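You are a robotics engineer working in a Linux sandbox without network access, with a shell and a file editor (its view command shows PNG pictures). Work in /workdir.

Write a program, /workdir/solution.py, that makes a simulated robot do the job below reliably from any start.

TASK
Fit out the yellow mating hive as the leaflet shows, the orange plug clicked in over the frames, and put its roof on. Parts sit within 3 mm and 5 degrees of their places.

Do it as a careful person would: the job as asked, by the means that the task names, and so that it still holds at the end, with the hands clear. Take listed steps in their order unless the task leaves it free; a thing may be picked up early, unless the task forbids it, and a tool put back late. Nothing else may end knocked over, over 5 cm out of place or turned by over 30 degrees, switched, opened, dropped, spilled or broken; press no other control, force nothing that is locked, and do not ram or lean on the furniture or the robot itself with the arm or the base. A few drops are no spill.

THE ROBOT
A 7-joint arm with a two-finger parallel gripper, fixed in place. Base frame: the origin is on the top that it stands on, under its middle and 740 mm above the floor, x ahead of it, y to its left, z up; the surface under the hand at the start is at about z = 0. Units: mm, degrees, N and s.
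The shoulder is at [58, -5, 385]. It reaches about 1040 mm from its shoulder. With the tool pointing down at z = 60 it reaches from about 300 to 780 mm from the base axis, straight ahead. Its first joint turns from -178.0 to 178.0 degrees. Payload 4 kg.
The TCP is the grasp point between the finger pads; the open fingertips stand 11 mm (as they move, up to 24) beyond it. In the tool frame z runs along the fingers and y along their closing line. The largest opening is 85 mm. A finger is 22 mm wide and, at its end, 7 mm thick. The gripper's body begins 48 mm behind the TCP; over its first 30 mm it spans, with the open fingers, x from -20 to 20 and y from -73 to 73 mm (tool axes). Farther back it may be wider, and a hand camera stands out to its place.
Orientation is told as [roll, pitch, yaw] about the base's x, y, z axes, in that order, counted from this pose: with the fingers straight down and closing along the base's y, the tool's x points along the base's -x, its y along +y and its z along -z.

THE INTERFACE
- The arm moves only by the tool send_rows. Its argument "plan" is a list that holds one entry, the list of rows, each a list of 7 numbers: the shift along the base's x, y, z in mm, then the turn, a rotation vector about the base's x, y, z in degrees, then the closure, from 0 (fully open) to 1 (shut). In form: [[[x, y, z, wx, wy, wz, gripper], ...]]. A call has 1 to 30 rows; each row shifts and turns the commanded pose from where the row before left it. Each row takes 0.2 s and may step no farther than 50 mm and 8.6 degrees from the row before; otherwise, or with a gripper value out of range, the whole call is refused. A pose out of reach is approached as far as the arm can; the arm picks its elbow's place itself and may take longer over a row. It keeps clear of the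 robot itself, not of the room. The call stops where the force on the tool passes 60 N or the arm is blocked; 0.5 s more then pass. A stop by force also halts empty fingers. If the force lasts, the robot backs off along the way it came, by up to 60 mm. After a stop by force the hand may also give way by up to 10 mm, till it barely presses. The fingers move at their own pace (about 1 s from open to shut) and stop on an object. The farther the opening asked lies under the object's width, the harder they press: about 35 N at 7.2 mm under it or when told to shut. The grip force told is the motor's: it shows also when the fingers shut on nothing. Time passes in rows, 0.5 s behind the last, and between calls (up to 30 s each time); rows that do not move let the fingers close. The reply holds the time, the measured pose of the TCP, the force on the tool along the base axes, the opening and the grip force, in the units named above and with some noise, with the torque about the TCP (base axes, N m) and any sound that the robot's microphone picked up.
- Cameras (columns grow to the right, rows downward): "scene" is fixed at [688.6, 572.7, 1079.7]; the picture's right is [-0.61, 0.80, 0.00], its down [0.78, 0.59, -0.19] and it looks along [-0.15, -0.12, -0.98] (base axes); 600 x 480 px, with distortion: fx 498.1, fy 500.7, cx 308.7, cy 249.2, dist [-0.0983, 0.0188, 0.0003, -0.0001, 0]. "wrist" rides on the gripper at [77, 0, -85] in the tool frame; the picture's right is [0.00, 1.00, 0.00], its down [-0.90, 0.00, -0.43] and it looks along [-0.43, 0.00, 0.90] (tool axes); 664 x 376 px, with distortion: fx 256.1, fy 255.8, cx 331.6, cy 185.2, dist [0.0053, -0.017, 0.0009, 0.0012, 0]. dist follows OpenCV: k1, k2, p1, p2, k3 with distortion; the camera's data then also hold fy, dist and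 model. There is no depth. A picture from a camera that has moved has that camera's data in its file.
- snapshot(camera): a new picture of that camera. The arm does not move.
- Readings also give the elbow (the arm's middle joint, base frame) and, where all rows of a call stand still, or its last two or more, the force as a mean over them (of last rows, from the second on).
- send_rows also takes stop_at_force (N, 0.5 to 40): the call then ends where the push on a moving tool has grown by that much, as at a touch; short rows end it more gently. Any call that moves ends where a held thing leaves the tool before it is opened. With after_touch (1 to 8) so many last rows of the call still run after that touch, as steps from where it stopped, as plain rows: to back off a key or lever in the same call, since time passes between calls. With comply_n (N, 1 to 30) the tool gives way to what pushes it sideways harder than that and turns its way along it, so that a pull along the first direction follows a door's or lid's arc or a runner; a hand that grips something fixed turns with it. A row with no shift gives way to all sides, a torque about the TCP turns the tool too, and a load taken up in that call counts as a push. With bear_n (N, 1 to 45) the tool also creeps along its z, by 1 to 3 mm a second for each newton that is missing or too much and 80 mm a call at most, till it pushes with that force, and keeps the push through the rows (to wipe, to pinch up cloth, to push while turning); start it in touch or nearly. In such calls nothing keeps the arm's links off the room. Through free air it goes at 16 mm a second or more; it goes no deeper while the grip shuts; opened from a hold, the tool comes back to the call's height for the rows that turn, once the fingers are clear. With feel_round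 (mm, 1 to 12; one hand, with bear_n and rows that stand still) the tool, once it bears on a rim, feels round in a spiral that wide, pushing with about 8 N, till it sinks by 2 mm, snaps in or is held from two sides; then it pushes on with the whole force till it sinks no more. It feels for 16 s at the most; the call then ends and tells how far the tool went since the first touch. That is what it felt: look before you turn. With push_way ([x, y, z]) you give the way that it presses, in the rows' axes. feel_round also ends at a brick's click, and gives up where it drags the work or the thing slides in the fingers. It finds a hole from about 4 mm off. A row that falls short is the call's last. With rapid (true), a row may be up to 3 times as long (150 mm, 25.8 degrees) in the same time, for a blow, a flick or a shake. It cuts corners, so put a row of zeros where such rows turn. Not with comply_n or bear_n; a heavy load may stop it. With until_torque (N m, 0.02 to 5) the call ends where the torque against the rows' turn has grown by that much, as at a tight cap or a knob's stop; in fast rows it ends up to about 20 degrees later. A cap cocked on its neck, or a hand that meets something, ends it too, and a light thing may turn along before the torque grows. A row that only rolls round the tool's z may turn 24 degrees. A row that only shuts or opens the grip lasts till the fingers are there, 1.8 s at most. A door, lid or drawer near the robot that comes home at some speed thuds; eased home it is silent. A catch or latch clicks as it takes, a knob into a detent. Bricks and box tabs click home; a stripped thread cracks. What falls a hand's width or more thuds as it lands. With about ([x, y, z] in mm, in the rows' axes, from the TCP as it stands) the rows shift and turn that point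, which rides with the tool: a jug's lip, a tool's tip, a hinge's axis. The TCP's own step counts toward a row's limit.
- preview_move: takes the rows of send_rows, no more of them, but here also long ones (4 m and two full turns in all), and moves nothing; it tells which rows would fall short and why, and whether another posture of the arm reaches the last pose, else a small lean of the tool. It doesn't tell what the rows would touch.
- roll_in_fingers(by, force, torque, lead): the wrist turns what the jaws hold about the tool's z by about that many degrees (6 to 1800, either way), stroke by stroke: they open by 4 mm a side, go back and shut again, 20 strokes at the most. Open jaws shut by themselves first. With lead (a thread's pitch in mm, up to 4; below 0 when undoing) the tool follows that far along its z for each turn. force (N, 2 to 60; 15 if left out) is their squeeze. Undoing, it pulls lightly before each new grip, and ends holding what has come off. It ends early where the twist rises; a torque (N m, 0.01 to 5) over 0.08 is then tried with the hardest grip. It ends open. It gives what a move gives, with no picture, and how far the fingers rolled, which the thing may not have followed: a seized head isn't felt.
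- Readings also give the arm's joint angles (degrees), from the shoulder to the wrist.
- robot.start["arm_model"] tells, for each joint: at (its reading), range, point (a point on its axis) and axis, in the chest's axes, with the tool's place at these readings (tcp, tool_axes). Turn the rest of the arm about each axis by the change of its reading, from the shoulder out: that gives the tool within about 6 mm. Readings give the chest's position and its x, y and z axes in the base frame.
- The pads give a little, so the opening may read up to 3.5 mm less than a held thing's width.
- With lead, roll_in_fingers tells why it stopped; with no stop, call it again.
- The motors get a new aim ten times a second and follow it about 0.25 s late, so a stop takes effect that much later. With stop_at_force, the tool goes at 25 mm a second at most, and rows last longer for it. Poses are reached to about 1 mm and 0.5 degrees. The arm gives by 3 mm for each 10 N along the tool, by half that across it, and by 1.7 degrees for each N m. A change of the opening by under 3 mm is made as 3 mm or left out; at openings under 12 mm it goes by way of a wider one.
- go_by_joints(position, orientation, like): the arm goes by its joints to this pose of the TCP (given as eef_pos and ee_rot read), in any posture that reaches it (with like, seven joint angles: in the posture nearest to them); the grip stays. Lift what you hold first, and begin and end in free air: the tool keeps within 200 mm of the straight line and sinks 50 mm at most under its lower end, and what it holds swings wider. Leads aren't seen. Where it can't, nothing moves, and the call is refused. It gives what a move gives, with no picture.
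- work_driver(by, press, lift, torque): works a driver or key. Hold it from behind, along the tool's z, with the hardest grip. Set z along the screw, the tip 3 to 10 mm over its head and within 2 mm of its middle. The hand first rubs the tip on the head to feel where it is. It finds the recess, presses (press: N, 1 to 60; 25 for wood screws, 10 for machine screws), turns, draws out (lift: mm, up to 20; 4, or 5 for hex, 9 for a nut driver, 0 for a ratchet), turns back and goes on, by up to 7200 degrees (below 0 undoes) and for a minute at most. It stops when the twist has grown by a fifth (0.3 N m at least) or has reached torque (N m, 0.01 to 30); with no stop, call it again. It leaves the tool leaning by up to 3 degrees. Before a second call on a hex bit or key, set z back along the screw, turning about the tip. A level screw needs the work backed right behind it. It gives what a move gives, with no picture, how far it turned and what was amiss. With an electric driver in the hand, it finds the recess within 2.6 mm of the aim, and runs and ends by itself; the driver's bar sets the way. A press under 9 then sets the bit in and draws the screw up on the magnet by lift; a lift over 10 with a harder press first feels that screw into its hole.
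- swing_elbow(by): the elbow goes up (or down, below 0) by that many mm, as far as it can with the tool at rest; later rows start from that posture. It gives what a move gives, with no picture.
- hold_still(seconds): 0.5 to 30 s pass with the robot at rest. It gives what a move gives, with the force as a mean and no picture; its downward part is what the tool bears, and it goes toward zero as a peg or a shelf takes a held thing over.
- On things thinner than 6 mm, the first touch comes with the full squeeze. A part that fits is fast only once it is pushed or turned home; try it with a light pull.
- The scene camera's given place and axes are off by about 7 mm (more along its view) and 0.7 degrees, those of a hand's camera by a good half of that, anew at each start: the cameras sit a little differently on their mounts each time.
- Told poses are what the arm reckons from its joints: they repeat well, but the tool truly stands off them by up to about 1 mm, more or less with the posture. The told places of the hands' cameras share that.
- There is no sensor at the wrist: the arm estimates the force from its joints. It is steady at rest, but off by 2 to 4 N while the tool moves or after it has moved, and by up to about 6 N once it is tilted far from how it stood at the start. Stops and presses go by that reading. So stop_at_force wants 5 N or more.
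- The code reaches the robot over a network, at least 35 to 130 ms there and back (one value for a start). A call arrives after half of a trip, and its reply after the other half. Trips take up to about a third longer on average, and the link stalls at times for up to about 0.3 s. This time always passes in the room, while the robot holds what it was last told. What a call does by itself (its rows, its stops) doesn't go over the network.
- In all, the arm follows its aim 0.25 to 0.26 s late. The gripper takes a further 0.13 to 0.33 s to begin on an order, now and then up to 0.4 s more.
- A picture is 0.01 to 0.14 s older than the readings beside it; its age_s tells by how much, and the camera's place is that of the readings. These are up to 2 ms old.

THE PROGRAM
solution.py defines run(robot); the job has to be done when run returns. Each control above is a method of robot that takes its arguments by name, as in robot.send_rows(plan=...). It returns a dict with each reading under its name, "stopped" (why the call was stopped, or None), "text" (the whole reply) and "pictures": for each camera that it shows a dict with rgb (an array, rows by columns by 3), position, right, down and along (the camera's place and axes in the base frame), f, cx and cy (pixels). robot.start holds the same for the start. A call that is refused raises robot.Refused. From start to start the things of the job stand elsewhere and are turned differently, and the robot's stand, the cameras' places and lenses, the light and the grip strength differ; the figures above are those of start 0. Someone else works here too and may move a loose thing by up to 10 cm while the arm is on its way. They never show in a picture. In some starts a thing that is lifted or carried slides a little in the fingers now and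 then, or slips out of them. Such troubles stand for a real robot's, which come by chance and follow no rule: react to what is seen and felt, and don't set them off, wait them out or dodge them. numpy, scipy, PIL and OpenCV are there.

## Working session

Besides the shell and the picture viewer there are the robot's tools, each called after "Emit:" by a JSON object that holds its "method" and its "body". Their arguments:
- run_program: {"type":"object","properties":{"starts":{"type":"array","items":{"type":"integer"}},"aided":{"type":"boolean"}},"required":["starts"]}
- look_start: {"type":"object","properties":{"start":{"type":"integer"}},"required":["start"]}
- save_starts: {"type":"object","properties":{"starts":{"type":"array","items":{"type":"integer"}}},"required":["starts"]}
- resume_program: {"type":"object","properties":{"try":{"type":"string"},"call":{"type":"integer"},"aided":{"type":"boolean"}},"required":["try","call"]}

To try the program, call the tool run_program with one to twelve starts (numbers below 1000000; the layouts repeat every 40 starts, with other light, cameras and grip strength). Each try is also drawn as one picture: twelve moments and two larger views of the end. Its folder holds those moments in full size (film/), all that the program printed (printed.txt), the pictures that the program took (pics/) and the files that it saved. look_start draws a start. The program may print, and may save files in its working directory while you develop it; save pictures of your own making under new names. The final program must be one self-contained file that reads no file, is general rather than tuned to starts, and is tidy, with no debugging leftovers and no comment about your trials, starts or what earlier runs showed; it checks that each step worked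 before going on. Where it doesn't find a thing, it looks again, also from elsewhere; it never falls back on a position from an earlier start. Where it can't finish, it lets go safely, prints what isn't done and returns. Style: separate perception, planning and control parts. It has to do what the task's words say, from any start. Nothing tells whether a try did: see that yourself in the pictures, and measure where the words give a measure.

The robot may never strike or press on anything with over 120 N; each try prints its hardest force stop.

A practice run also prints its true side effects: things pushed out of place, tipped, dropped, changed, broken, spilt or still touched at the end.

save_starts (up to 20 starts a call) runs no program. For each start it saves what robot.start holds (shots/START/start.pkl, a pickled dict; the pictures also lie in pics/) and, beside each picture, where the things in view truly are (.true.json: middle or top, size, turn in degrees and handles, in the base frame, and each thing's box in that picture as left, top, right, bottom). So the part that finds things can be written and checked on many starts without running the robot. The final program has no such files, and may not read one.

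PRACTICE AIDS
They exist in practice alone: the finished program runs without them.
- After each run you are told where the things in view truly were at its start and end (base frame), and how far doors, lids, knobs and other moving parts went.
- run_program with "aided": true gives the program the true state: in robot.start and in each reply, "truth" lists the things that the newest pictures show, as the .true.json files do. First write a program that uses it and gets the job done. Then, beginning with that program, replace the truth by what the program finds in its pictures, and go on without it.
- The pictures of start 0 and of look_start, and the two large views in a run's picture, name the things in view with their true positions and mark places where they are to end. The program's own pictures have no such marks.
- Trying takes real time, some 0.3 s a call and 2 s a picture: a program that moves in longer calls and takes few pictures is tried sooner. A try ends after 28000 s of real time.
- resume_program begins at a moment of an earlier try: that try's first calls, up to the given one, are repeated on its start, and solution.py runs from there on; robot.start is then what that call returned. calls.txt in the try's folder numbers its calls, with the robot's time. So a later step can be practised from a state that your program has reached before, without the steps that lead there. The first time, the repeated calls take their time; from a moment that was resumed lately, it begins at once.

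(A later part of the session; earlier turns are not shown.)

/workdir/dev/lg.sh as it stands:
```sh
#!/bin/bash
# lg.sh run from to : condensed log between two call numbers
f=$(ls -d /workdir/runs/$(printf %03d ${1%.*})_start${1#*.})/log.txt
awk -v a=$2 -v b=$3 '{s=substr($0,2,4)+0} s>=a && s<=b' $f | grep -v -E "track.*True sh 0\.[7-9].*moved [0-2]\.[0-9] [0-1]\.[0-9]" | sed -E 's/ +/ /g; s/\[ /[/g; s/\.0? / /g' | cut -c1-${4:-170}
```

```bash
cd /workdir/dev; cat p4_kit.py
```

```text
# How far a pose may be off, along and about the axes.
FLAT = (12, 12, 0.05, 0.02, 0.02, 8)
ON_TABLE = (12, 12, 0.6, 0.2, 0.2, 8)  # as the arm's own errors make it seem
IN_SLOT = (2, 3, 2, 2, 2, 2)
IN_RACK = (0.2, 3, 1, 0.5, 2, 1)
SEATED = (1.2, 1.2, 0.3, 0.3, 0.3, 1)
IN_HAND = (0.5, 0.7, 1.5, 0.4, 3, 0.4)
SLIPPED = (3, 0.7, 3, 0.5, 4, 0.5)
COCKED = (3, 1.5, 3, 4, 4, 2)
MISJUDGED = (8, 8, 6, 0.7, 0.7, 3)  # by a camera that is not calibrated
ADRIFT = (8, 8, 8, 8, 8, 8)
WORKSPACE = 1150

# A fitted pose, the share of its border that the pictures bear out, and how many points of that border show.
Fit = collections.namedtuple("Fit", "share count pose")
NO_FIT = Fit(0.0, 0, None)


def table_doubt(view):
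    return ON_TABLE if view.tool is not None and view.camera.calibrated else FLAT


def best_of(fits):
    return max(fits, key=lambda found: found.share * found.count ** 0.25, default=NO_FIT)


def settle_on_table(view, shape, pose, others):
    unknown = Unknown(shape, pose, shift(*carry(pose, shape.centre)), table_doubt(view), others)
    fit([view], [unknown], (5, 4, 3, 2, 1.5))
    share, count = agreement(view, shape, unknown.pose, others)
    framed = view.shows(view.project(carry(unknown.pose, shape.skin(20)))).mean()
    return Fit(share * min(1.0, 0.5 + framed), count, unknown.pose)


def spots(view, marks, radius, height, others, near):
    """Places on the table over which the picture shows a patch of these materials, the likeliest first."""
    centre, span = (np.zeros(2), WORKSPACE) if near is None else near
    cell = np.clip(radius / 12, 3, 8)
    steps = np.arange(-span - radius, span + radius, cell)
    x, y = np.meshgrid(centre[0] + steps, centre[1] + steps)
    points = np.stack([x, y, 0 * x + height], -1)
    uv, rays = view.project(points), points - view.pose[:3, 3]
    cover = np.max([lookup(view.likeness(mark), uv) for mark in marks], 0)
    cover *= view.shows(uv, 0) & (unit(rays) @ view.pose[:3, 2] > 0.45)
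    marked = cover > 0.1
    cover[marked] *= np.isinf(view.cast(others, unit(rays[marked]))[0])
    core, wide = (cv2.GaussianBlur(cover, (0, 0), size * radius / cell) for size in (0.45, 1.0))
    patch = core - 0.9 * wide
    peak = (patch == cv2.dilate(patch, np.ones((7, 7)))) & (patch > 0.03)
    peak &= np.hypot(x - centre[0], y - centre[1]) < span
    return points[peak][np.argsort(-patch[peak])]


def bar_handles(width):
    """A hanging part is taken across its top bar, or by a lug when it lies flat."""
    return [Handle((0, 0, -5), "x", width, (0, -25, 25))] + [
        Handle((0, y, -5), "z", 10, (0, -6, 6), range(0, 360, 10)) for y in (-61, 61)]


def edge_handles(width, edge, side, foot):
    """A hanging part may also be taken across any of its edges, or by the lip of its top bar."""
    points = [(0, y, z) for y in (-side, side) for z in (-35, -60, foot)] + [(0, 0, foot)]
    return [Handle(point, "x", edge, tilts=ALL_ROUND) for point in points] + [
        Handle((0, y, -5), "x", width, tilts=ALL_ROUND) for y in (-61, -45, 45, 61)] + [
        Handle((x, y, -5), "z", 10, tilts=(90, 270)) for x in (-4.3, 4.3) for y in (-36, -18, 0, 18, 36)]


class Kit:
    """Where the things are, as far as the pictures have shown."""

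    def __init__(self):
        self.bench = None
        self.hand = Thing("hand", finger_shape(85))
        self.leaflet = Thing("leaflet", LEAFLET, [PAPER], [LEAFLET_LEAN])
        self.hive = Thing("hive", HIVE, [YELLOW, LINER], handles=[
            Handle((0, y, RIM - 2.5), "y", 5, (-90, -45, 0, 45, 90), (0,)) for y in (-71.5, 71.5)] + [
            Handle((x, 0, RIM - 2.5), "x", 4.6, (-40, 0, 40), (0,)) for x in (-118.7, 118.7)])
        self.rack = Thing("rack", RACK, [PINE, COMB, BROWN])
        self.rest = Thing("plug rest", REST, [BROWN], period=0)
        self.gate = Thing("gate", GATE, [RED], [turn(x=75.56), turn(x=-90), turn(x=180)], handles=[
            Handle((0, -1.5, 76), "x", 50, tilts=range(-60, 61, 5)),
            Handle((0, -1.5, 55), "x", 50, tilts=range(-110, 111, 10)),
            Handle((0, -1.5, 15), "x", 50, tilts=range(40, 321, 10)),
            Handle((0, -12, 72), "x", 26, tilts=range(-90, 91, 10)),
            Handle((0, -1.5, 40), "z", 80, tilts=range(0, 360, 20))], spares=[
            Handle((0, -13, 70), "x", 26, tilts=range(95, 266, 5))] + [
            Handle((0, -1.5, z), "x", 50, tilts=range(95, 266, 5)) for z in (35, 55)])
        self.feeder = Thing("feeder", FEEDER, [BLUE], [turn(), turn(y=90), turn(x=90)], 180, [
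            Handle((0, 0, 83), "y", 12), Handle((0, 0, 70), "x", 50, (-35, 35), range(-110, 111, 10))], [
            Handle((0, y, z), "x", 50, tilts=ALL_ROUND) for y in (-44, 0, 44) for z in (12, 45, 78)] + [
            Handle((x, y, 84), "x", 3, tilts=range(-45, 46, 15)) for x in (-23.5, 23.5) for y in (-30, 30)] + [
            Handle((0, y, 84), "y", width, (0, -6, 6), range(-60, 61, 15))
            for y, width in ((-54.5, 3), (0, 12), (54.5, 3))])
        self.excluder = Thing("excluder", EXCLUDER, [WHITE], [turn(y=88.64), turn(x=83.25)], 180,
                              bar_handles(8), edge_handles(8, 4, 53.5, -91))
        self.frames = [Thing(f"frame {number}", FRAME, [PINE, COMB], [turn(y=88.5), turn(x=80.3), turn()], 180,
                             bar_handles(14), edge_handles(14, 10, 51, -83)) for number in (1, 2, 3, 4)]
        twists = (0, -12, 12, -24, 24)
        self.board = Thing("crown board", BOARD, [PLY], handles=[
            Handle((0, 0, 17), "x", 12, (0, -22, 22), twists=twists), Handle((0, 0, 17), "y", 76)], spares=[
            Handle((x, y, 3), "z", 6, tilts=ALL_ROUND) for x in (-104, 0, 104) for y in (-57, 0, 57) if x or y])
        self.plug = Thing("plug", PLUG, [ORANGE], [turn(y=90), turn(y=62.6), turn(y=180)], 0, [
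            Handle((0, 0, 9), "y", 27.5, tilts=range(-180, 180, 5))], [Handle((0, 0, 9), "x", 27.5, tilts=ALL_ROUND)])
        self.roof = Thing("roof", ROOF, [BROWN], period=180, handles=[
            Handle((0, 0, 53), "y", 18, (0, -18, 18, -34, 34), twists=twists)])
        self.parts = self.frames + [self.excluder, self.gate, self.feeder, self.board, self.plug, self.roof]
        for thing, place in zip(self.parts, RACK_FRAMES + [RACK_EXCLUDER]):
            thing.carrier, thing.local, thing.seat = self.rack, place, place
        self.things = [self.hive, self.feeder, self.board, self.rack, self.roof, self.leaflet, self.gate, self.plug,
                       self.rest, self.excluder] + self.frames

    def bodies(self, *without):
        """Shape and pose of all known things but these and what they carry."""
        return [(thing.shape, thing.pose) for thing in self.things
                if thing.known and not any(thing is other or thing.rides(other) for other in without)]

    def obstacles(self, *without):
        """The bodies, the robot's stand, and the wall, which runs behind the robot and the leaflet."""
        fixed = [(STAND, np.eye(4)), (POLE, np.eye(4))]
        if self.leaflet.known:
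            foot, top = carry(self.leaflet.pose, [(0, 0, 0), (0, 0, 307)])
            mirrored = np.cross(top, foot)[2] < 0
            fixed.append((WALL, turn(z=heading(top)) @ (shift(z=1500) @ turn(x=180) if mirrored else turn())))
        return self.bodies(*without) + fixed

    def loose(self):
        return [thing for thing in self.things if thing.carrier is None]

    def standing(self):
        """The things that are known to rest on the table."""
        return [thing for thing in self.loose() if thing.known and thing.levelled(thing.pose) is not None]

    def mark_bench(self):
        """Note the stretch of the bench that the things stand on: it is sure to bear a part."""
        feet = np.vstack([carry(pose, shape.skin(20)) for shape, pose in self.bodies()] + [[(60, 0, 0)]])
        self.bench = cv2.convexHull(feet[feet[:, 2] < 12, :2].astype(np.float32))

    def inland(self, site):
        """How far a place lies inside that stretch."""
        return cv2.pointPolygonTest(self.bench, (float(site[0]), float(site[1])), True)

    def over_hive(self, thing):
        """Whether a thing lies in the hive or on it."""
        if not thing.known:
            return False
        points = carry(inverse(self.hive.pose) @ thing.pose, thing.shape.skin(12))
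        return bool(np.all(np.abs(points[:, :2]) < (116, 69), axis=1).any())

    def laden(self, thing):
        """The shape of a thing together with what it carries."""
        load = [box for other in self.things if other.carrier is thing for box in other.shape.boxes_at(other.local)]
        return Shape(thing.shape.boxes + load, thing.shape.rods) if load else thing.shape

    def plausible(self, thing, pose):
        """Whether a thing can rest in this pose: borne under its middle, and not deep inside anything."""
        points = carry(pose, thing.shape.skin(5))
        gaps = np.min([points[:, 2]] + [shape.distance(carry(inverse(other), points))
                                        for shape, other in self.obstacles(thing)], 0)
        contacts, middle = points[gaps < 3.5, :2].astype(np.float32), carry(pose, [thing.shape.centre])
        if self.leaflet.known and UNDER_LEAFLET.distance(carry(inverse(upright(self.leaflet.pose)), middle)) < 0:
            return False
        return gaps.min() > -3 and len(contacts) > 0 \
            and cv2.pointPolygonTest(cv2.convexHull(contacts), middle[0, :2].tolist(), True) > -9

    # ---- fitting near a given pose

    def unknown(self, thing, sigma, pose):
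        pivot = shift(*carry(pose, thing.shape.centre))
        if thing.carrier is self.hand:
            pivot = self.hand.pose @ shift(z=15) @ turn(y=heading(self.hand.pose[2, [2, 0]]))
        elif thing.carrier is self.rack:
            pivot = pose @ shift(z=8 - thing.seat[2, 3])
        elif thing.carrier is not None:
            pivot[:3, :3] = thing.carrier.pose[:3, :3]
        others = [(other.shape, other.pose) for other in self.things if other.known and other is not thing]
        if self.excluder.rides(self.hive) and (thing is self.hive or thing.rides(self.hive)):
            others.append((SHADOW, self.hive.pose))
        return Unknown(thing.shape, pose, pivot, sigma, others)

    def refit(self, views, thing, sigma, pose):
        fits = []
        for reaches in ((4, 3, 2, 1.5) if views[0].tool is None else (6, 4, 3, 2, 1.5), (2, 1.5, 1.5)):
            unknown = self.unknown(thing, sigma, pose)
            fit(views, [unknown], reaches)
            shares, counts = np.array([agreement(view, thing.shape, unknown.pose, unknown.others + view.robot)
                                       for view in views]).T
            fits.append(Fit(shares @ counts / max(counts.sum(), 1), counts.sum(), unknown.pose))
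            if fits[0].share > 0.7:
                break
        return max(fits, key=lambda found: found.share)

    def remeasure(self, views, thing):
        """The fit of a part that does not lie on the table; it is taken to be in its seat if that looks as good."""
        if thing.carrier is self.rack:
            slot, foot = self.rack.pose @ thing.seat, (0, 0, 8 - thing.seat[2, 3])
            leaning = []
            for lean in (0, -6, 6, -12, 12, -18, 18, -24, 24):
                if best_of(leaning).share < 0.7:
                    leaning.append(self.refit(views, thing, IN_RACK, slot @ turned_about(np.eye(4), foot, y=lean)))
            return max(leaning, key=lambda found: found.share + 0.15 * (found is leaning[0]))
        found = self.refit(views, thing, IN_SLOT, thing.pose)
        if thing.seat is None:
            return found
        seated = self.refit(views, thing, SEATED, thing.carrier.pose @ thing.seat)
        return found if seated.share < 0.75 and found.share > max(seated.share + 0.07, 0.6) else seated

    def sight_hive(self, view):
        """The fit of the hive in the picture of a camera that is not calibrated yet."""
        hive, others = self.hive, self.bodies(self.hive) + view.robot
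        poses = [raised(hive.pose, height) @ turn(z=yaw) for height in (-10, -5, 0, 5, 10) for yaw in (-2, 0, 2)]
        guesses = search(view, HIVE, poses, others, 28, 2.0)
        found = best_of(self.refit([view], hive, MISJUDGED, guess) for _, guess in guesses[:3])
        if found.share < 0.7:
            moved = self.find(view, hive, (hive.centre[:2], 150), hive.pose)
            found = best_of([found, self.refit([view], hive, MISJUDGED, moved.pose)]) if moved.share else found
        return found

    def landing_board(self, view, pose):
        """How much speaks for the landing board of a hive in this pose, or against it."""
        points = carry(pose, HIVE.skin(4)[HIVE.skin(4)[:, 1] < -76])
        rays, uv = points - view.pose[:3, 3], view.project(points)
        depth = view.cast([(HIVE, pose)] + self.bodies(self.hive) + view.robot, unit(rays))[0]
        seen = view.shows(uv) & (depth > np.linalg.norm(rays, axis=1) - 1)
        return (lookup(view.likeness(LINER), uv[None])[0] - 0.3)[seen].sum()

    def calibrate(self, views, sightings):
        """Fit the cameras' errors to pictures in which the hive seems to stand so; whether they all agree then."""
        ahead, reverse = (sum(self.landing_board(view, pose @ turn(z=yaw)) for view, pose in zip(views, sightings))
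                          for yaw in (0, 180))
        sightings = [pose @ turn(z=180 * (reverse > ahead)) for pose in sightings]
        unknown = self.unknown(self.hive, FLAT, upright(sightings[-1]))
        reconcile(views, sightings, unknown)
        fit(views, [unknown], (3, 2, 1.5, 1.5), calibrate=True)
        for view in views:
            view.camera.calibrated = True
        for thing in self.loose():
            if thing.known:
                thing.pose = unknown.pose @ (turn() if thing is self.hive else inverse(sightings[0]) @ thing.pose)
        shares = [agreement(view, HIVE, unknown.pose, unknown.others + view.robot)[0] for view in views]
        self.hive.sure = bool(min(shares) > 0.55)
        return self.hive.sure

    def learn(self, view, but=()):
        Chart(view, self.bodies()).learn(but)

    def track(self, view, thing):
        """Bring a thing's pose up to date. True if seen, False if it has gone, None if the picture does not tell."""
        level, close = thing.levelled(thing.pose) if thing.carrier is None else None, view.tool is not None
        if level is not None:
            found = self.refit([view], thing, table_doubt(view), level)
        else:
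            found = self.remeasure([view], thing) if close else NO_FIT
        if found.count < 25:
            return None
        if found.share < 0.6 and level is not None:
            other = self.find(view, thing, (thing.centre[:2], 150), level)
            if other.share > max(found.share + 0.1, 0.55) and other.count > 0.6 * found.count:
                found = other
        if found.share < 0.45:
            thing.sure &= found.share > 0.3
            return None if found.share > 0.3 else False
        if close or not np.less(thing.offset(found.pose, thing.pose), (7, 15)).all():
            thing.pose, thing.sure = found.pose, close
        return True

    def gauge(self, view, part):
        """Measure how a part sits in the fingers, where it may have sunk or turned; whether it shows there."""
        tool, others = self.hand.pose, self.bodies(part) + view.robot
        down, pads = -unit(tool[2, :3] * (1, 0, 1)), (0, 0, 15)

        def trials(sigma, drops, turns):
            poses = [tool @ raised(turned_about(part.local, pads, **angles), drop, down)
                     for drop in drops for angles in turns]
            guesses = search(view, part.shape, poses, others, 4, 2.0, tool[:3, [0, 2]].T)
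            moved = (self.refit([view], part, sigma, guess) for _, guess in guesses[:8])
            return [found for found in moved if novelty(view, part.shape, found.pose, fits[0].pose, others) > 0.08]

        def merit(found):
            move = inverse(tool) @ found.pose @ inverse(part.local)
            slide = carry(move, pads) - pads
            oddness = np.linalg.norm(slide - 0.7 * max(slide @ down, 0) * down) + 0.3 * np.linalg.norm(rotvec(move))
            left_over = uncovered(view, part.shape, found.pose, RED) if part is self.gate else 0
            return found.share + 0.09 * (found is fits[0]) - oddness / 80 - 3 / (found.count + 1) - left_over / 1500

        fits = [self.refit([view], part, IN_HAND, part.pose)]
        fits += trials(SLIPPED, (0, 6, 12), [{"y": angle} for angle in range(-16, 17, 4)])
        if max(fits, key=merit).share < 0.78:
            fits += trials(SLIPPED, (0, 6, 12, 18, 24), [{"y": angle} for angle in range(-60, 61, 5)])
            fits += trials(COCKED, (0,), [{"x": angle} for angle in range(-20, 21, 4)])
        found = max(fits, key=merit)
        if found.share >= 0.35:
            part.pose = found.pose
        return found.share >= 0.35

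    # ---- searching

    def find(self, view, thing, near=None, like=None):
        """The best fit of a thing on the table, `near` (place, radius) or anywhere, turned `like` a pose or anyhow."""
        shape, others = self.laden(thing), self.bodies(thing) + view.robot
        marked = np.isin(shape.material, thing.marks)
        low, high = shape.low[marked].min(0), shape.high[marked].max(0)
        middle, radius = (low + high) / 2, np.linalg.norm(np.sort(high - low)[1:]) / 2
        step = np.clip(800 / shape.radius, 4, 20)
        if like is None:
            fits, turns = [], [turn(z=yaw) @ rest for rest in thing.rests
                               for yaw in np.arange(0, max(thing.period, 1) if abs(rest[2, 2]) > 0.99 else 360, step)]
        else:
            fits = [settle_on_table(view, shape, like, others)]
            turns = [turn(z=yaw) @ like for yaw in step * np.arange(-(50 // step), 50 // step + 1)]
        turns = [shift(*-carry(pose, middle)[:2]) @ pose for pose in turns]
        for spot in spots(view, thing.marks, radius, carry(turns[0], middle)[2], others, near)[:8]:
            gap, tried = np.clip(0.06 * shape.radius * view.scale(spot), 1.3, 2.5), []
            for _, pose in search(view, shape, shift(*spot[:2]) @ np.array(turns), others, 0.5 * radius + 5, gap):
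                if len(tried) < 4 and all(thing.offset(pose, other)[1] > 25 for other in tried):
                    tried.append(pose)
                    fits.append(settle_on_table(view, shape, pose, others))
                    if 0.3 < fits[-1].share < 0.8:
                        fits += [settle_on_table(view, shape, slid, others)
                                 for _, slid in search(view, shape, [fits[-1].pose], others, 18, 1.3)]
            if best_of(fits).share > 0.65:
                break
        return best_of(fits)

    def spot(self, view, thing, near=None):
        """Search the table for a thing, by default all round the hive; whether it was found."""
        if near is None and self.hive.known and thing is not self.hive:
            near = self.hive.centre[:2], 520 if thing is self.leaflet else 700
        found = self.find(view, thing, near)
        seen = found.share > 0.5 and (self.bench is None or self.inland(found.pose[:2, 3]) > -150)
        if seen:
            thing.pose, thing.sure = found.pose, False
        return seen

    def update(self, view):
        """Look for all things on the table in a picture of the whole bench."""
        for thing in self.loose():
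            if self.track(view, thing) is False if thing.known else thing.last is None:
                thing.sure = False
                self.spot(view, thing)
        self.learn(view)

    def quest(self, views, thing, centre, span):
        odds, bodies = views[0].camera.odds(), self.bodies(thing)
        return Quest([Chart(view, bodies).weigh(odds) for view in views], thing.shape, bodies, centre, span)

    def seek(self, views, thing, centre):
        """The merit and the fit of the best pose, whatever it is, in which close pictures show a part near a place."""
        quest, tried, results = self.quest(views, thing, centre, 260), [], [(0.0, NO_FIT)]

        def examine(pose, sigma=ADRIFT):
            found = self.refit(views, thing, sigma, pose)
            colours = quest.rate(found.pose[None] @ shift(*thing.shape.centre))[0]
            framed = sum(view.shows(view.project(carry(found.pose, thing.shape.centre)), 10) for view in views)
            if found.count > 60 and framed > 1 and (colours > 0 or found.share > 0.8) \
                    and self.plausible(thing, found.pose):
                results.append(((found.share + 0.5 * colours) * found.count ** 0.25, found))
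                results.sort(key=lambda result: -result[0])

        for hint in thing.hints:
            examine(hint, IN_SLOT)
        for view in views[-3:]:
            if (lying := self.find(view, thing, (centre, 260))).share > 0.6:
                examine(lying.pose, ON_TABLE)
        for pose in quest.best(thing.hints):
            if len(tried) < 12 and not any(np.less(thing.offset(pose, other), (12, 15)).all() for other in tried):
                tried.append(pose)
                examine(pose)
        for step in quest.random.normal(0, 3, (12, 6)):
            if 0.3 < results[0][1].share < 0.75:
                examine(nudged(results[0][1].pose @ shift(*thing.shape.centre), step) @ shift(*-thing.shape.centre))
        return results[0]

    def recover(self, views, centre):
        """Check the parts round a place against close pictures, and search these for all that are lost."""
        shaken = {}
        for thing in self.parts:
            if thing.known and thing.levelled(thing.pose) is None and np.linalg.norm(thing.centre[:2] - centre) < 260:
                found = self.remeasure(views, thing)
                if found.count > 60 and found.share < 0.6:
                    shaken[thing] = thing.carrier, thing.local, thing.seat, thing.sure
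                elif found.count > 60:
                    thing.pose = found.pose
        for thing in shaken:
            thing.lose()
        while True:
            lost = [thing for thing in self.parts if not thing.known and thing.last is not None]
            finds = {shape: self.seek(views, thing, centre) for shape, thing in {t.shape: t for t in lost}.items()}
            shape = max(finds, key=lambda shape: finds[shape][1].share, default=None)
            if shape is None or finds[shape][1].share < 0.58:
                break
            pose = finds[shape][1].pose
            thing = min((thing for thing in lost if thing.shape is shape), key=lambda thing: apart(thing.last, pose)[0])
            level = thing.levelled(pose)
            thing.pose, thing.sure = pose if level is None else level, True
        for thing, state in shaken.items():
            if not thing.known:
                found = self.refit(views, thing, IN_SLOT, thing.last)
                if found.count <= 60 or found.share > 0.4:
                    (thing.carrier, thing.local, thing.seat, thing.sure), thing.last = state, None
```

View /workdir/view/a.png

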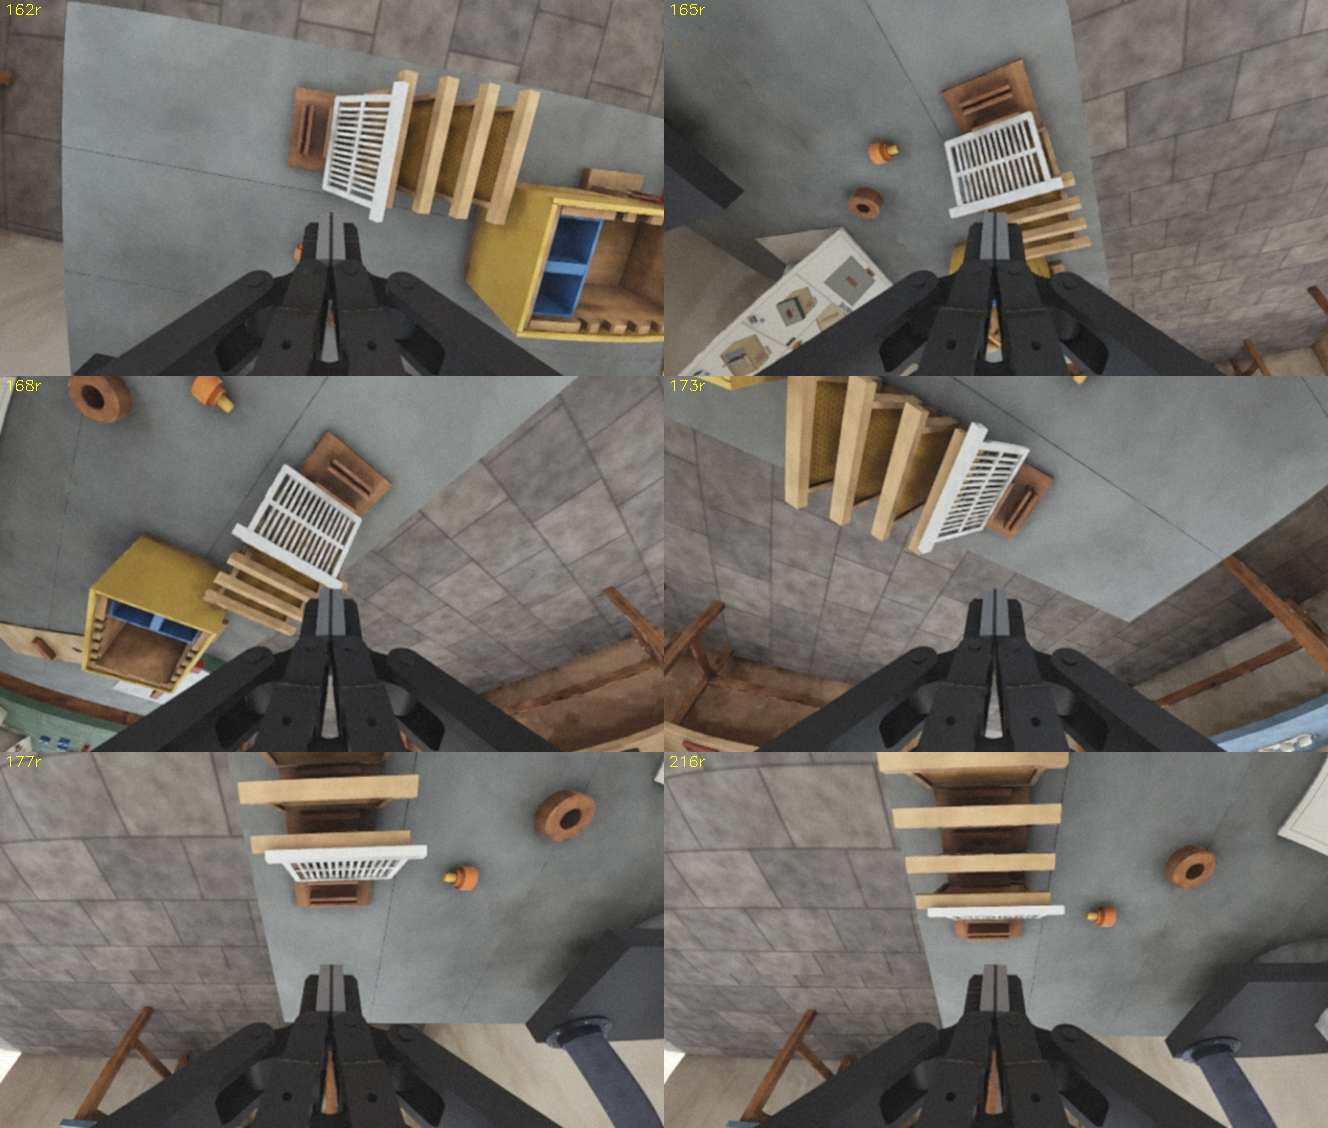

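```bash
cd /workdir/dev; ./lg.sh 26.55 150 330 170 | head -90; cat hook.py | head -150
```

```text
[154 213s] set_opening width 8.2 F [0.3, -1.0, 0.3] 
[155 215s] > insert excluder
[156 215s] ! send_rows {} stopped in row 1: the held thing left the tool [] F [0.7, -1.2, -3.2] z 197.9
[156 216s] TROUBLE it slipped out of the fingers
[156 216s] > doubt excluder
[159 217s] > hunt excluder
[159 217s] > examine 
[162 220s] track crown board W None sh 0.00 n 0 moved 0 0 TRUE[-1.5 3.4 -0 ] 
[162 220s] track rack W True sh 0.47 n 144 moved 0.4 0.1 
[162 220s] track roof W None sh 0.00 n 0 moved 0 0 TRUE[-0.7 0.1 0 ] 
[162 220s] track leaflet W None sh 0.00 n 0 moved 0 0 
[162 220s] track plug W None sh 0.00 n 0 moved 0 0 TRUE[-0.7 0.2 0.2] 
[162 220s] track plug rest W None sh 0.00 n 0 moved 0 0 TRUE[0.2 -0.3 0 ] 
[165 225s] track hive W None sh 0.00 n 0 moved 0 0 TRUE[0 2.1 -0.5] 
[165 225s] track crown board W None sh 0.00 n 0 moved 0 0 TRUE[-1.5 3.4 -0 ] 
[165 225s] track rack W True sh 0.65 n 119 moved 1.2 0.3 
[165 225s] track roof W None sh 0.00 n 0 moved 0 0 TRUE[-0.7 0.1 0 ] 
[165 225s] track leaflet W True sh 0.83 n 94 moved 12.8 0.9 
[168 229s] track crown board W True sh 0.82 n 114 moved 7.2 0.2 TRUE[5.6 1.9 0.1] 
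[168 229s] track rack W True sh 0.49 n 124 moved 0.8 0.5 
[168 229s] track roof W None sh 0.70 n 24 moved 0 0 TRUE[-0.7 0.1 0 ] 
[168 229s] track leaflet W None sh 0.00 n 0 moved 0 0 
[168 229s] seek frame 4 none (6.6s)
[168 229s] seek excluder none (9.2s)
[173 260s] track crown board W None sh 0.00 n 0 moved 0 0 TRUE[5.6 1.9 0.1] 
[173 260s] track rack W None sh 0.43 n 189 moved 0 0 
[173 260s] track roof W None sh 0.00 n 0 moved 0 0 TRUE[-0.7 0.1 0 ] 
[173 260s] track leaflet W None sh 0.00 n 0 moved 0 0 
[173 260s] track plug W None sh 0.46 n 8 moved 0 0 TRUE[0.5 0 0.2] 
[173 260s] track plug rest W None sh 0.00 n 0 moved 0 0 TRUE[2 -1.2 -0.1] 
[173 260s] seek frame 4 sh 0.59 n 655 at [345.4 549.8 50.7] up [0.05, -0.01, 1.0] TRUE[-11.4 1.2 -0.7] (10.2s)
[173 260s] seek excluder none (10.7s)
[173 260s] seek frame 4 none (7.7s)
[173 260s] seek excluder none (11.2s)
[177 295s] track hive W None sh 0.00 n 0 moved 0 0 TRUE[0.7 1.3 -0 ] 
[177 295s] track crown board W None sh 0.00 n 0 moved 0 0 TRUE[5.6 1.9 0.1] 
[177 295s] track rack W True sh 0.53 n 163 moved 1.7 0.6 
[177 295s] track roof W None sh 0.00 n 0 moved 0 0 TRUE[-0.7 0.1 0 ] 
[177 295s] track leaflet W None sh 0.68 n 13 moved 0 0 
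[177 295s] seek frame 4 sh 0.59 n 742 at [332.9 550.3 49.6] up [-0.33, 0.01, 0.94] TRUE[1.1 0.7 0.4] (12.9s)
[177 295s] seek excluder none (11.4s)
[177 295s] seek frame 4 sh 0.62 n 1092 at [253.7 547.6 49.5] up [-0.32, 0.0, 0.95] TRUE[0.3 0.4 0.5] (13.3s)
[177 295s] seek excluder none (11.9s)
[177 295s] seek frame 4 sh 0.81 n 573 at [293 548.7 49.8] up [-0.33, 0.0, 0.94] TRUE[1 0.3 0.2] (9.3s)
[177 295s] seek excluder none (12.9s)
[177 295s] seek frame 4 none (8.6s)
[177 295s] seek excluder none (13.4s)
[177 295s] track roof W None sh 0.00 n 0 moved 0 0 TRUE[-0.7 0.1 0 ] 
[177 295s] track roof W None sh 0.00 n 0 moved 0 0 TRUE[-0.7 0.1 0 ] 
[177 295s] track roof W None sh 0.76 n 23 moved 0 0 TRUE[-0.7 0.1 0 ] 
[177 295s] track roof W None sh 0.00 n 0 moved 0 0 TRUE[-0.7 0.1 0 ] 
[177 295s] track roof W None sh 0.00 n 0 moved 0 0 TRUE[-0.7 0.1 0 ] 
[177 295s] > examine 
[180 328s] track crown board W None sh 0.00 n 0 moved 0 0 TRUE[5.6 1.9 0.1] 
[180 328s] track roof W None sh 0.00 n 0 moved 0 0 TRUE[-0.7 0.1 0 ] 
[180 328s] track leaflet W True sh 0.93 n 81 moved 10.2 2 TRUE[-2.6 -22.7 1.1] 
[180 328s] track plug W None sh 0.00 n 0 moved 0 0 TRUE[1.1 0.2 0.2] 
[180 328s] track plug rest W None sh 0.60 n 9 moved 0 0 TRUE[1 0 -0.1] 
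[184 333s] track crown board W None sh 0.00 n 0 moved 0 0 TRUE[5.6 1.9 0.1] 
[184 333s] track rack W None sh 0.39 n 82 moved 0 0 
[184 333s] track leaflet W True sh 0.84 n 32 moved 4.4 0.3 TRUE[-2.8 -18.2 1.1] 
[188 338s] track crown board W True sh 0.75 n 206 moved 7.5 0.2 TRUE[-1.3 -1.2 0.1] 
[188 338s] track leaflet W None sh 0.00 n 0 moved 0 0 TRUE[-2.8 -18.2 1.1] 
[188 338s] track plug W None sh 0.00 n 0 moved 0 0 TRUE[2.4 -1.2 0.2] 
[188 338s] track plug rest W None sh 0.00 n 0 moved 0 0 TRUE[0.2 -1.3 -0.1] 
[188 338s] seek frame 4 none (3.0s)
[188 338s] seek excluder none (8.5s)
[194 363s] track crown board W None sh 0.73 n 16 moved 0 0 TRUE[-1.3 -1.2 0.1] 
[194 363s] track rack W None sh 0.00 n 0 moved 0 0 
[194 363s] track leaflet W True sh 0.94 n 104 moved 5.8 3.5 TRUE[3 -17.6 1.1] 
[194 363s] track plug W None sh 0.00 n 0 moved 0 0 TRUE[2.4 -1.2 0.2] 
[194 363s] track plug rest W None sh 0.00 n 0 moved 0 0 TRUE[0.2 -1.3 -0.1] 
[194 363s] seek frame 4 none (3.4s)
[194 363s] seek excluder none (9.6s)
[197 382s] track crown board W True sh 0.71 n 107 moved 3.2 0.5 TRUE[-0.6 1.9 -0.1] 
[197 382s] track rack W None sh 0.49 n 7 moved 0 0 
[197 382s] track leaflet W True sh 0.89 n 64 moved 4.2 2.9 TRUE[-0 -14.7 1.1] 
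[197 382s] seek frame 4 none (3.6s)
[197 382s] seek excluder none (9.9s)
[200 401s] > examine 
[203 404s] track crown board W None sh 0.00 n 0 moved 0 0 TRUE[-0.6 1.9 -0.1] 
[203 404s] track rack W True sh 0.58 n 132 moved 2 0.2 
[203 404s] track leaflet W None sh 0.00 n 0 moved 0 0 
[203 404s] track plug rest W None sh 0.00 n 0 moved 0 0 TRUE[-0.3 -2.6 -0 ] 
[206 409s] track crown board W None sh 0.00 n 0 moved 0 0 TRUE[-0.6 1.9 -0.1] 
[206 409s] track rack W True sh 0.56 n 168 moved 1.4 0.5 
[206 409s] track roof W None sh 0.00 n 0 moved 0 0 TRUE[-1.2 2.2 -0.1] 
[206 409s] track leaflet W True sh 0.75 n 69 moved 10.1 0.2 
[209 413s] track crown board W None sh 0.00 n 0 moved 0 0 TRUE[-0.6 1.9 -0.1] 
[209 413s] track rack W True sh 0.54 n 153 moved 1.1 0.2 


# ---- development hook ----
import time as _time, pickle as _pickle, base64 as _b64, traceback as _tb, zlib as _zlib
np.set_printoptions(precision=1, suppress=True, linewidth=200)
_S = dict(calls=0, w=None, truth=[], shots=0, depth=0, f=None)
def _log(*a, show=False):
    w = _S['w']; s = ' '.join([f"[{_S['calls']:3d} {w.control.reading['time'] if w else 0:4.0f}s]"] + [str(x) for x in a])
    if _S['f'] is None: _S['f'] = open('log.txt', 'w')
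    print(s, file=_S['f'], flush=True)
    if show: print(s, flush=True)
class _Robot:
    def __init__(s, r): s.r, s.start, s.Refused = r, r.start, r.Refused
    def __getattr__(s, n):
        f = getattr(s.r, n)
        def g(**k):
            try: out = f(**k)
            except s.Refused as e: _log('   REFUSED', n, e, {a: np.round(b).tolist() for a, b in k.items() if a != 'plan'}, _S['w'].control.posture, _S['w'].control.pose[:3, 3]); raise
            _S['calls'] += 1
            if out.get('truth'): _S['truth'] = out['truth']
            if n == 'snapshot':
                w = _S['w']; _S['shots'] += 1
                if SAVE: _pickle.dump(dict(cam=k['camera'], pic=out['pictures'][k['camera']], reading={a: b for a, b in w.control.reading.items() if a not in ('pictures',)}, state=_state(w, w.held is None and any(t.last is not None for t in w.kit.things)), truth=out.get('truth')), open(f"v{_S['calls']:03d}.pkl", 'wb'))
            else:
                extra = [l for l in out['text'].splitlines() if not l.startswith('stopped') and any(x in l.lower() for x in ('sound', 'heard', 'short', 'reach', 'click', 'thud', 'slid', 'left the'))]
                if out.get('stopped') or extra: _log('   !', n, {a: b for a, b in k.items() if a != 'plan'}, (out.get('stopped') or '').split(';')[0].replace('the force on the tool changed by as much as was asked','touch'), extra, 'F', out['force'], 'z', out['eef_pos'][2])
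                elif n == 'go_by_joints': _log('   swing', np.array(out['joint angles']) - k['like'])
            return out
        return g
def _state(w, pal=True):
    k = w.kit; allt = k.things + [k.hand]
    return dict(pal={n: _zlib.compress(c.palette.astype(np.float16).tobytes(), 1) for n, c in w.control.cameras.items() if pal}, things=[(t.local, None if t.carrier is None else allt.index(t.carrier), t.sure, t.last) for t in allt], bench=k.bench,
                cams={n: (c.error.copy(), list(c.greys), c.calibrated) for n, c in w.control.cameras.items()}, closure=w.control.closure,
                astray=[t.astray for t in allt], seats=[t.seat for t in allt], hints={i: t.hints for i, t in enumerate(allt)}, held=w.held and allt.index(w.held), model=_S['model'], calls=_S['calls'],
                clicked=w.control.clicked, width=w.plan and w.plan.grip.width, home=w.home)
def _restore(w, s):
    k = w.kit; allt = k.things + [k.hand]
    for t, (l, c, su, la) in zip(k.things, s['things']): t.local, t.carrier, t.sure, t.last = l, None if c is None else allt[c], su, la
    for n, p in s.get('pal', {}).items(): c = w.control.cameras[n]; c.palette[:] = np.frombuffer(_zlib.decompress(p), np.float16).reshape(c.palette.shape)
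    for t, x in zip(allt, s.get('astray', ())): t.astray = x
    for t, x in zip(allt, s.get('seats', [t.seat if t.carrier is k.rack else None for t in allt])): t.seat = x
    w.control.clicked = s.get('clicked', False); k.bench = s['bench']; w.control.closure = s['closure']; _S['calls'] = s['calls']
    for n, (e, g, c) in s['cams'].items(): m = w.control.cameras[n]; m.error[:] = e; m.greys = g; m.calibrated = c; m.correct()
    w.home = s.get('home', w.home); [setattr(allt[i], 'hints', p) for i, p in s['hints'].items()]; w.held = None if s['held'] is None else allt[s['held']]
def _wrap(cls, name, show, quiet=False):
    f = getattr(cls, name)
    def g(self, *a, **k):
        t = _time.process_time(); pre = show(self, a, None, None); _S['depth'] += quiet
        try: r = f(self, *a, **k)
        finally: _S['depth'] -= quiet
        m = show(self, a, r, pre or 0)
        if m and not _S['depth']: _log(f'  {name}', m, f'({_time.process_time() - t:.1f}s)' if _time.process_time() - t > 1.5 else '')
        return r
    setattr(cls, name, g)
def _rel(P, Q): return np.r_[(inverse(Q) @ P)[:3, 3], rotvec(inverse(Q) @ P)]
def _err(t):
    c = [np.array(x['centre']) - t.centre for x in _S['truth'] if x['name'].split()[-1] in t.name.split() and ('rest' in t.name) == ('rest' in x['name'])] if t.known else []
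    return f' TRUE{min(c, key=np.linalg.norm)}' if c else ''
def _plan(s, a, r, pre):
    if pre is None: return
    if r is None: return a[0].name + ' None'
    T = r.start @ r.grip.tool; U = r.place.pose @ r.grip.tool
    return f"{a[0].name} cost {r.cost:.1f} w{r.grip.width} gc{r.grip.cost:.1f} tw{r.grip.twist} open {r.taking.opening}/{r.leaving.opening} way {r.taking.way} tilt {np.degrees(np.arccos(-T[2,2])):.0f}->{np.degrees(np.arccos(-U[2,2])):.0f} entry {r.place.entry} {'' if r.onward else 'SWING'}"
def _gauge(s, a, r, pre):
    if pre is None: return [a[1].pose]
    return f"{a[1].name} {r} pick {s.debug[2].argmax()} sh {s.debug[0][s.debug[2].argmax()].share:.2f} dpart {_rel(a[1].pose, pre[0])} in hive {_rel(a[1].pose, s.hive.pose) if s.hive.known else ''}" + _err(a[1])
def _track(s, a, r, pre):
    if pre is None: _S['fit'] = NO_FIT; return [a[1].pose]
    d = a[1].offset(a[1].pose, pre[0]); t = a[1]
    if a[0].tool is not None or r is False or d[0] > 3: return f"{t.name} {'W' if a[0].tool is not None else 'S'} {r} sh {_S['fit'].share:.2f} n {_S['fit'].count} moved {d[0]:.1f} {d[1]:.1f}" + (f' local {_rel(t.pose, t.carrier.pose)}' if t.carrier else '') + _err(t)
def _refit(s, a, r, pre):
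    if pre is not None: _S['fit'] = r
def _find(s, a, r, pre):
    if pre is None: return
    return f"{a[1].name} {'W' if a[0].tool is not None else 'S'} sh {r.share:.2f} n {r.count} " + ('NONE' if r.pose is None else str(carry(r.pose, a[1].shape.centre)))
def _hooks():
    _wrap(Planner, 'stage', lambda s, a, r, pre: _plan(s, [a[0].thing], r, pre), True); _wrap(Planner, 'clear_away', _plan, True); _wrap(Planner, 'rake', lambda s, a, r, pre: pre is not None and str(r and (r[0][:3, 3], r[1][:3, 3])), True); _wrap(Planner, 'plan', _plan); _wrap(Planner, 'shunt', lambda s, a, r, pre: pre is not None and (r and f'{r.cost:.1f} {_rel(r.place.pose, r.start)} at {r.grip.pinch}' or 'None'), True); _wrap(Kit, 'gauge', _gauge, True); _wrap(Kit, 'track', _track, True); _wrap(Kit, 'refit', _refit); _wrap(Kit, 'remeasure', _refit); _wrap(Kit, 'find', _find)
    def _seek(s, a, r, pre):
        if pre is None: return
        f = r[1]; t = a[1]
        if f.pose is None: return t.name + ' none'
        c = carry(f.pose, t.shape.centre); e = [np.array(x['centre']) - c for x in _S['truth'] if x['name'].split()[-1] in t.name.split() and 'rest' not in x['name']]
        return f"{t.name} sh {f.share:.2f} n {f.count} at {c} up {f.pose[2, :3].round(2).tolist()}" + (f' TRUE{min(e, key=np.linalg.norm)}' if e else '')
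    _wrap(Kit, 'seek', _seek, True); _wrap(Kit, 'sight_hive', lambda s, a, r, pre: pre is not None and f'{r.share:.2f}', True)
    doubt = Thing.doubt
    def d(self): _log(' > doubt', self.name); doubt(self)
    Thing.doubt = d
    _wrap(Control, 'feel', lambda s, a, r, pre: pre is not None and not r and apart(s.pose, a[0][-1])[0] > 2.5 and f'off {difference(s.pose, a[0][-1])} slack {s.arm.slack(a[0][-1]):.0f}')
    _wrap(Control, 'set_opening', lambda s, a, r, pre: pre is not None and a[0] == 0 and f"width {s.opening} F {s.reading['force']}")
    _wrap(Kit, 'calibrate', lambda s, a, r, pre: pre is not None and str(r) + ' '.join(str(c.error.round(2).tolist()) for c in {v.camera: 0 for v in a[0]}))
    for n in ('hunt', 'free', 'examine', 'inspect', 'pinch', 'shunt', 'lay_down', 'insert', 'verify'):
        def wrap(n, f):
            def g(self, *a):
                x = getattr(a[0], 'thing', a[0]); _log(' >', n, getattr(x, 'name', ''), show=n in ('hunt', 'shunt', 'free')); return f(self, *a)
            return g
        setattr(Worker, n, wrap(n, getattr(Worker, n)))
    regain = Worker.regain
    def g(self, trouble):
        _log('TROUBLE', trouble, show=True); regain(self, trouble)
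        _pickle.dump(_state(self), open(f"s_{_S['calls']:03d}.pkl", 'wb'))
    Worker.regain = g
_hooks()
_real_run = run
def run(robot):
    st = _pickle.loads(_b64.b64decode(STATE)) if STATE else None
    r = _Robot(robot); r.start = dict(robot.start)
    if st: r.start['arm_model'] = st['model']
    if 'eef_pos' not in r.start: r.start.update(robot.send_rows(plan=[[[0]*6+[st['closure']]]]))
    _S.update(model=r.start['arm_model'], calls=0, w=None, f=None, shots=0, truth=[])
    init, steps = Worker.__init__, Worker.steps
    def __init__(self, rb):
        init(self, rb); _S['w'] = self
        if st: _restore(self, st)
    def wrapped(self):
        def step(name, f):
            def g():
                _pickle.dump(_state(self), open(f"s_{name.replace(' ', '')}.pkl", 'wb')); _log('==', name, f'cpu {_time.process_time():.0f}')
                return f()
            return name, g
        all_ = [step(n, f) for n, f in steps(self)]; names = [n.replace(' ', '') for n, _ in all_]
        if ONLY and ONLY[-1].endswith('+'): return all_[names.index(ONLY[0][:-1]):]
        return [s for s, n in zip(all_, names) if not ONLY or n in ONLY]
    Worker.__init__, Worker.steps = __init__, wrapped
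    try:
        if 'experiment' in globals(): experiment(Worker(r))
        else: _real_run(r)
    except Exception: _log(_tb.format_exc()[-1200:], show=True)
    finally: Worker.__init__, Worker.steps = init, steps
    _pickle.dump(_state(_S['w']), open('s_end.pkl', 'wb')); _log('END', f"cpu {_time.process_time():.0f} shots {_S['shots']}", show=True)
```

```bash
cd /workdir/dev; cat rv.py; sed -n 1,140p p6_control.py
```

```text
# replay helpers: saved snapshots of a try
from tv import *
import os,zlib
def rundir(n):
    a=str(n).split('.'); return glob.glob(f'/workdir/runs/{int(a[0]):03d}_start'+(a[1] if len(a)>1 else '*'))[0]
class FakeRobot:
    def __init__(s,r): s.start=r
def load(n,call,after=False):
    d=rundir(n); r=pickle.load(open(f'{d}/v{int(call):03d}.pkl','rb')); s=r['state']
    if after:
        later=sorted(f for f in glob.glob(d+'/v*.pkl') if int(f[-7:-4])>int(call))
        s2=pickle.load(open(later[0],'rb'))['state'] if later else pickle.load(open(d+'/s_end.pkl','rb'))
        s=s2
    w=Worker(FakeRobot(dict(r['reading'],arm_model=s['model']))); restore(w,s)
    v=w.control.view(r['cam'],r['pic']); v.rgb=r['pic']['rgb']; v.truth=r.get('truth'); return w,v
def restore(w,s):
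    k=w.kit; allt=k.things+[k.hand]
    if len(s['things'])<len(k.things): allt=k.things[:len(s['things'])]+[k.hand]
    for t,(l,c,*m) in zip(k.things,s['things']): t.local,t.carrier=l,None if c is None else allt[c]; t.sure,t.last=m or (True,None)
    k.bench=s['bench']
    for t,x in zip(k.things,s.get('seats',[t.seat if t.carrier is k.rack else None for t in k.things])): t.seat=x
    for n,(e,g,*c) in s['cams'].items(): m=w.control.cameras[n]; m.error[:]=e; m.greys=g; m.calibrated=c[0] if c else e.any(); m.correct()
    [setattr(allt[i],'hints',p) for i,p in s.get('hints',{}).items()]; [w.control.cameras[n].palette.__setitem__(slice(None),np.frombuffer(zlib.decompress(p),np.float16).reshape((-1,)+SHADES)) for n,p in s.get('pal',{}).items()]; w.held=None if s['held'] is None else allt[s['held']]
def thing_of(k,name): return k.frames[int(name[-1])-1] if name[-1].isdigit() else getattr(k,name)
def where(t): return t.centre if t.known else carry(t.last,t.shape.centre)
def crop(v,im,point,half,s):
    u=(v.project(np.array(point,float))+.5)*s; h=int(half*s); im=np.pad(im,((h,h),(h,h),(0,0)))
    a,b=np.clip(u.astype(int),0,np.array(im.shape[1::-1])-2*h); return im[b:b+2*h,a:a+2*h]
def save(ims,cols,name='a.png'):
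    h=max(i.shape[0] for i in ims); w=max(i.shape[1] for i in ims)
    ims=[np.pad(i,((0,h-i.shape[0]),(0,w-i.shape[1]),(0,0))) for i in ims]
    while len(ims)%cols: ims.append(np.zeros_like(ims[0]))
    cv2.imwrite('/workdir/view/'+name,np.vstack([np.hstack(ims[i:i+cols]) for i in range(0,len(ims),cols)]))
if __name__=='__main__':
    # rv.py run scale cols thing|- half calls...   (suffix a: state after, r: raw)
    n,s,cols,name,half=sys.argv[1],float(sys.argv[2]),int(sys.argv[3]),sys.argv[4],int(sys.argv[5]); ims=[]
    for c in sys.argv[6:]:
        if ':' in c: n,c=c.split(':')
        w,v=load(n,c.rstrip('argt'),'a' in c)
        if 'g' in c: print(c,w.kit.gauge(v,w.held),w.held.local[:3,3])
        if 't' in c: print(c,w.kit.track(v,thing_of(w.kit,name)))
        im=draw(v,[] if 'r' in c else w.kit.bodies(),s=s)
        if name!='-': im=crop(v,im,where(thing_of(w.kit,name)),half,s).copy()
        cv2.putText(im,c,(4,14),0,.5,(0,255,255),1); ims.append(im)
    save(ims,cols)


# =============================================================================
# Control: moving the arm, working the fingers, taking pictures
# =============================================================================

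class Trouble(Exception):
    """A step has not gone as planned."""


class Dropped(Trouble):
    """The held thing has left the fingers."""


class Hopeless(Trouble):
    """Trying again would not help."""


def ramped_strides(length, top, gain):
    """The lengths of the rows of one call, which grow and shrink by `gain`, and cover at most this length."""
    for count in range(1, 31):
        rank = np.arange(1, count + 1)
        strides = np.minimum(gain * np.minimum(rank, rank[::-1]), top)
        if strides.sum() >= length:
            break
    return strides * min(length / strides.sum(), 1.0)


class Control:
    """The robot, commanded by poses. `aim` is the commanded pose, and `pose` the measured one."""

    def __init__(self, robot, hand):
        self.robot, self.hand, self.clicked = robot, hand, False
        self.note(robot.start)
        self.aim = self.pose
        self.arm = Kinematics(robot.start["arm_model"], np.array(robot.start["chest position"]))
        self.cameras = {"wrist": Camera([3, 3, 3, 0.4, 0.4, 0.4]), "scene": Camera([8, 8, 12, 0.7, 0.7, 0.7])}
        self.closure = float(np.clip(1 - self.opening / 85, 0, 1))

    def note(self, reading):
        self.reading, self.hand.pose = reading, pose_of_reading(reading)
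        self.clicked |= bool(re.search(r"heard:.*(snap|click)", reading.get("text") or ""))

    @property
    def pose(self):
        return self.hand.pose

    @property
    def posture(self):
        return np.array(self.reading["joint angles"], float)

    @property
    def opening(self):
        return self.reading["gripper_width"]

    def send(self, steps, **options):
        rows = [[float(value) for value in step] + [self.closure] for step in steps]
        self.note(self.robot.send_rows(plan=[rows], **options))
        stop = self.reading["stopped"] or ("out of reach" if "out of reach" in self.reading["text"] else "")
        self.aim = self.pose if stop else functools.reduce(nudged, steps, self.aim)
        if "left the tool" in stop:
            raise Dropped("it slipped out of the fingers")
        return stop

    def feel(self, poses, stride=45.0, **options):
        """Move through the poses, starting and ending gently; why the move was stopped, if it was."""
        path = [self.aim] + list(poses)
        marks = np.cumsum([0] + [max(apart(a, b) * np.array([1, 5.5])) + 1e-6 for a, b in zip(path, path[1:])])
        stretch = max(np.hypot(*self.arm.wrist(pose)[:2]) for pose in path)
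        gain, done, stop = np.interp(stretch, (560, 660), (12, 4)), 0.0, ""
        while done < marks[-1] - 1e-7 and not stop:
            places = done + np.cumsum(ramped_strides(marks[-1] - done, stride, gain))
            numbers = np.interp(places, marks, np.arange(len(path))) - 1e-9
            rows = [nudged(path[int(n)], n % 1 * difference(path[int(n) + 1], path[int(n)])) for n in numbers]
            done, stop = places[-1], self.send([difference(b, a) for a, b in zip([self.aim] + rows, rows)], **options)
        return stop

    def move(self, poses, stride=45.0):
        """Move through free air. If the outstretched arm stalls, it goes on from where it has got to."""
        for _ in range(4):
            path, idle = through([self.aim] + poses, 5), np.array(self.reading["force"])
            stop = self.feel(poses, stride)
            pushed = np.linalg.norm(self.reading["force"] - idle) > 15
            if "blocked" not in stop or pushed or self.arm.slack(self.pose) > 60:
                break
            done = np.argmin([apart(self.pose, pose)[0] for pose in path])
            poses = [shift(*(self.pose - path[done])[:2, 3]) @ pose for pose in path[done:]]
        if not stop and apart(self.pose, poses[-1])[0] > 2:
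            stop = self.send([np.zeros(6)])
            self.aim = self.pose
        if self.reading["stopped"] or apart(self.pose, poses[-1])[0] > 12:
            raise Trouble(f"the arm did not get through ({stop})")

    def settle(self, pose):
        """Move straight to a pose, and correct what is missing."""
        self.move([pose], 20)
        for _ in range(2):
            if not within(self.pose, pose, 0.3, 0.15):
                self.aim = self.pose
                self.move([pose])

    def press(self, most):
        """Push down ever harder, giving way to the sides, till something clicks or the force is reached."""
        idle = np.array(self.reading["force"])
        for _ in range(20):
            force = self.reading["force"] - idle
            if self.clicked or force[2] > most or self.send([np.r_[0.15 * force[:2], -1.5, 0, 0, 0]] * 2):
                break

    def swing(self, posture):
        """Go by the joints to a posture in free air; whether the arm has found a way."""
        pose = self.arm.forward(posture[None])[0][0]
        try:
            self.note(self.robot.go_by_joints(position=pose[:3, 3].tolist(), like=posture.tolist(),
                                              orientation=angles_of_pose(pose).tolist()))
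        except self.robot.Refused:
            return False
        self.aim = self.pose
        if self.reading["stopped"]:
            raise Trouble(f"the arm did not get through ({self.reading['stopped']})")
        return True

    def set_opening(self, opening):
        self.closure = float(np.clip(1 - opening / 85, 0, 1))
        self.send([np.zeros(6)])

    def look(self, name):
        self.send([np.zeros(6)])
        return self.view(name, self.robot.snapshot(camera=name)["pictures"][name])

    def view(self, name, picture):
        tool, opening = self.pose.copy(), round(min(self.opening, 85))
        if name == "wrist":
            axes = np.c_[picture["right"], picture["down"], picture["along"]]
            tool[:3, :3] = Rotation.from_matrix(axes @ WRIST_MOUNT[:3, :3].T).as_matrix()
            self.hand.pose = tool
            hand = [(finger_shape(opening), tool), (knuckle_shape(opening), tool)]
            return View(picture, self.cameras[name], hand, tool)
        robot = [(finger_shape(opening), tool), (palm_shape(opening), tool), (STAND, np.eye(4)), (POLE, np.eye(4))]
        return View(picture, self.cameras[name], robot + self.arm.bodies(self.posture))
```

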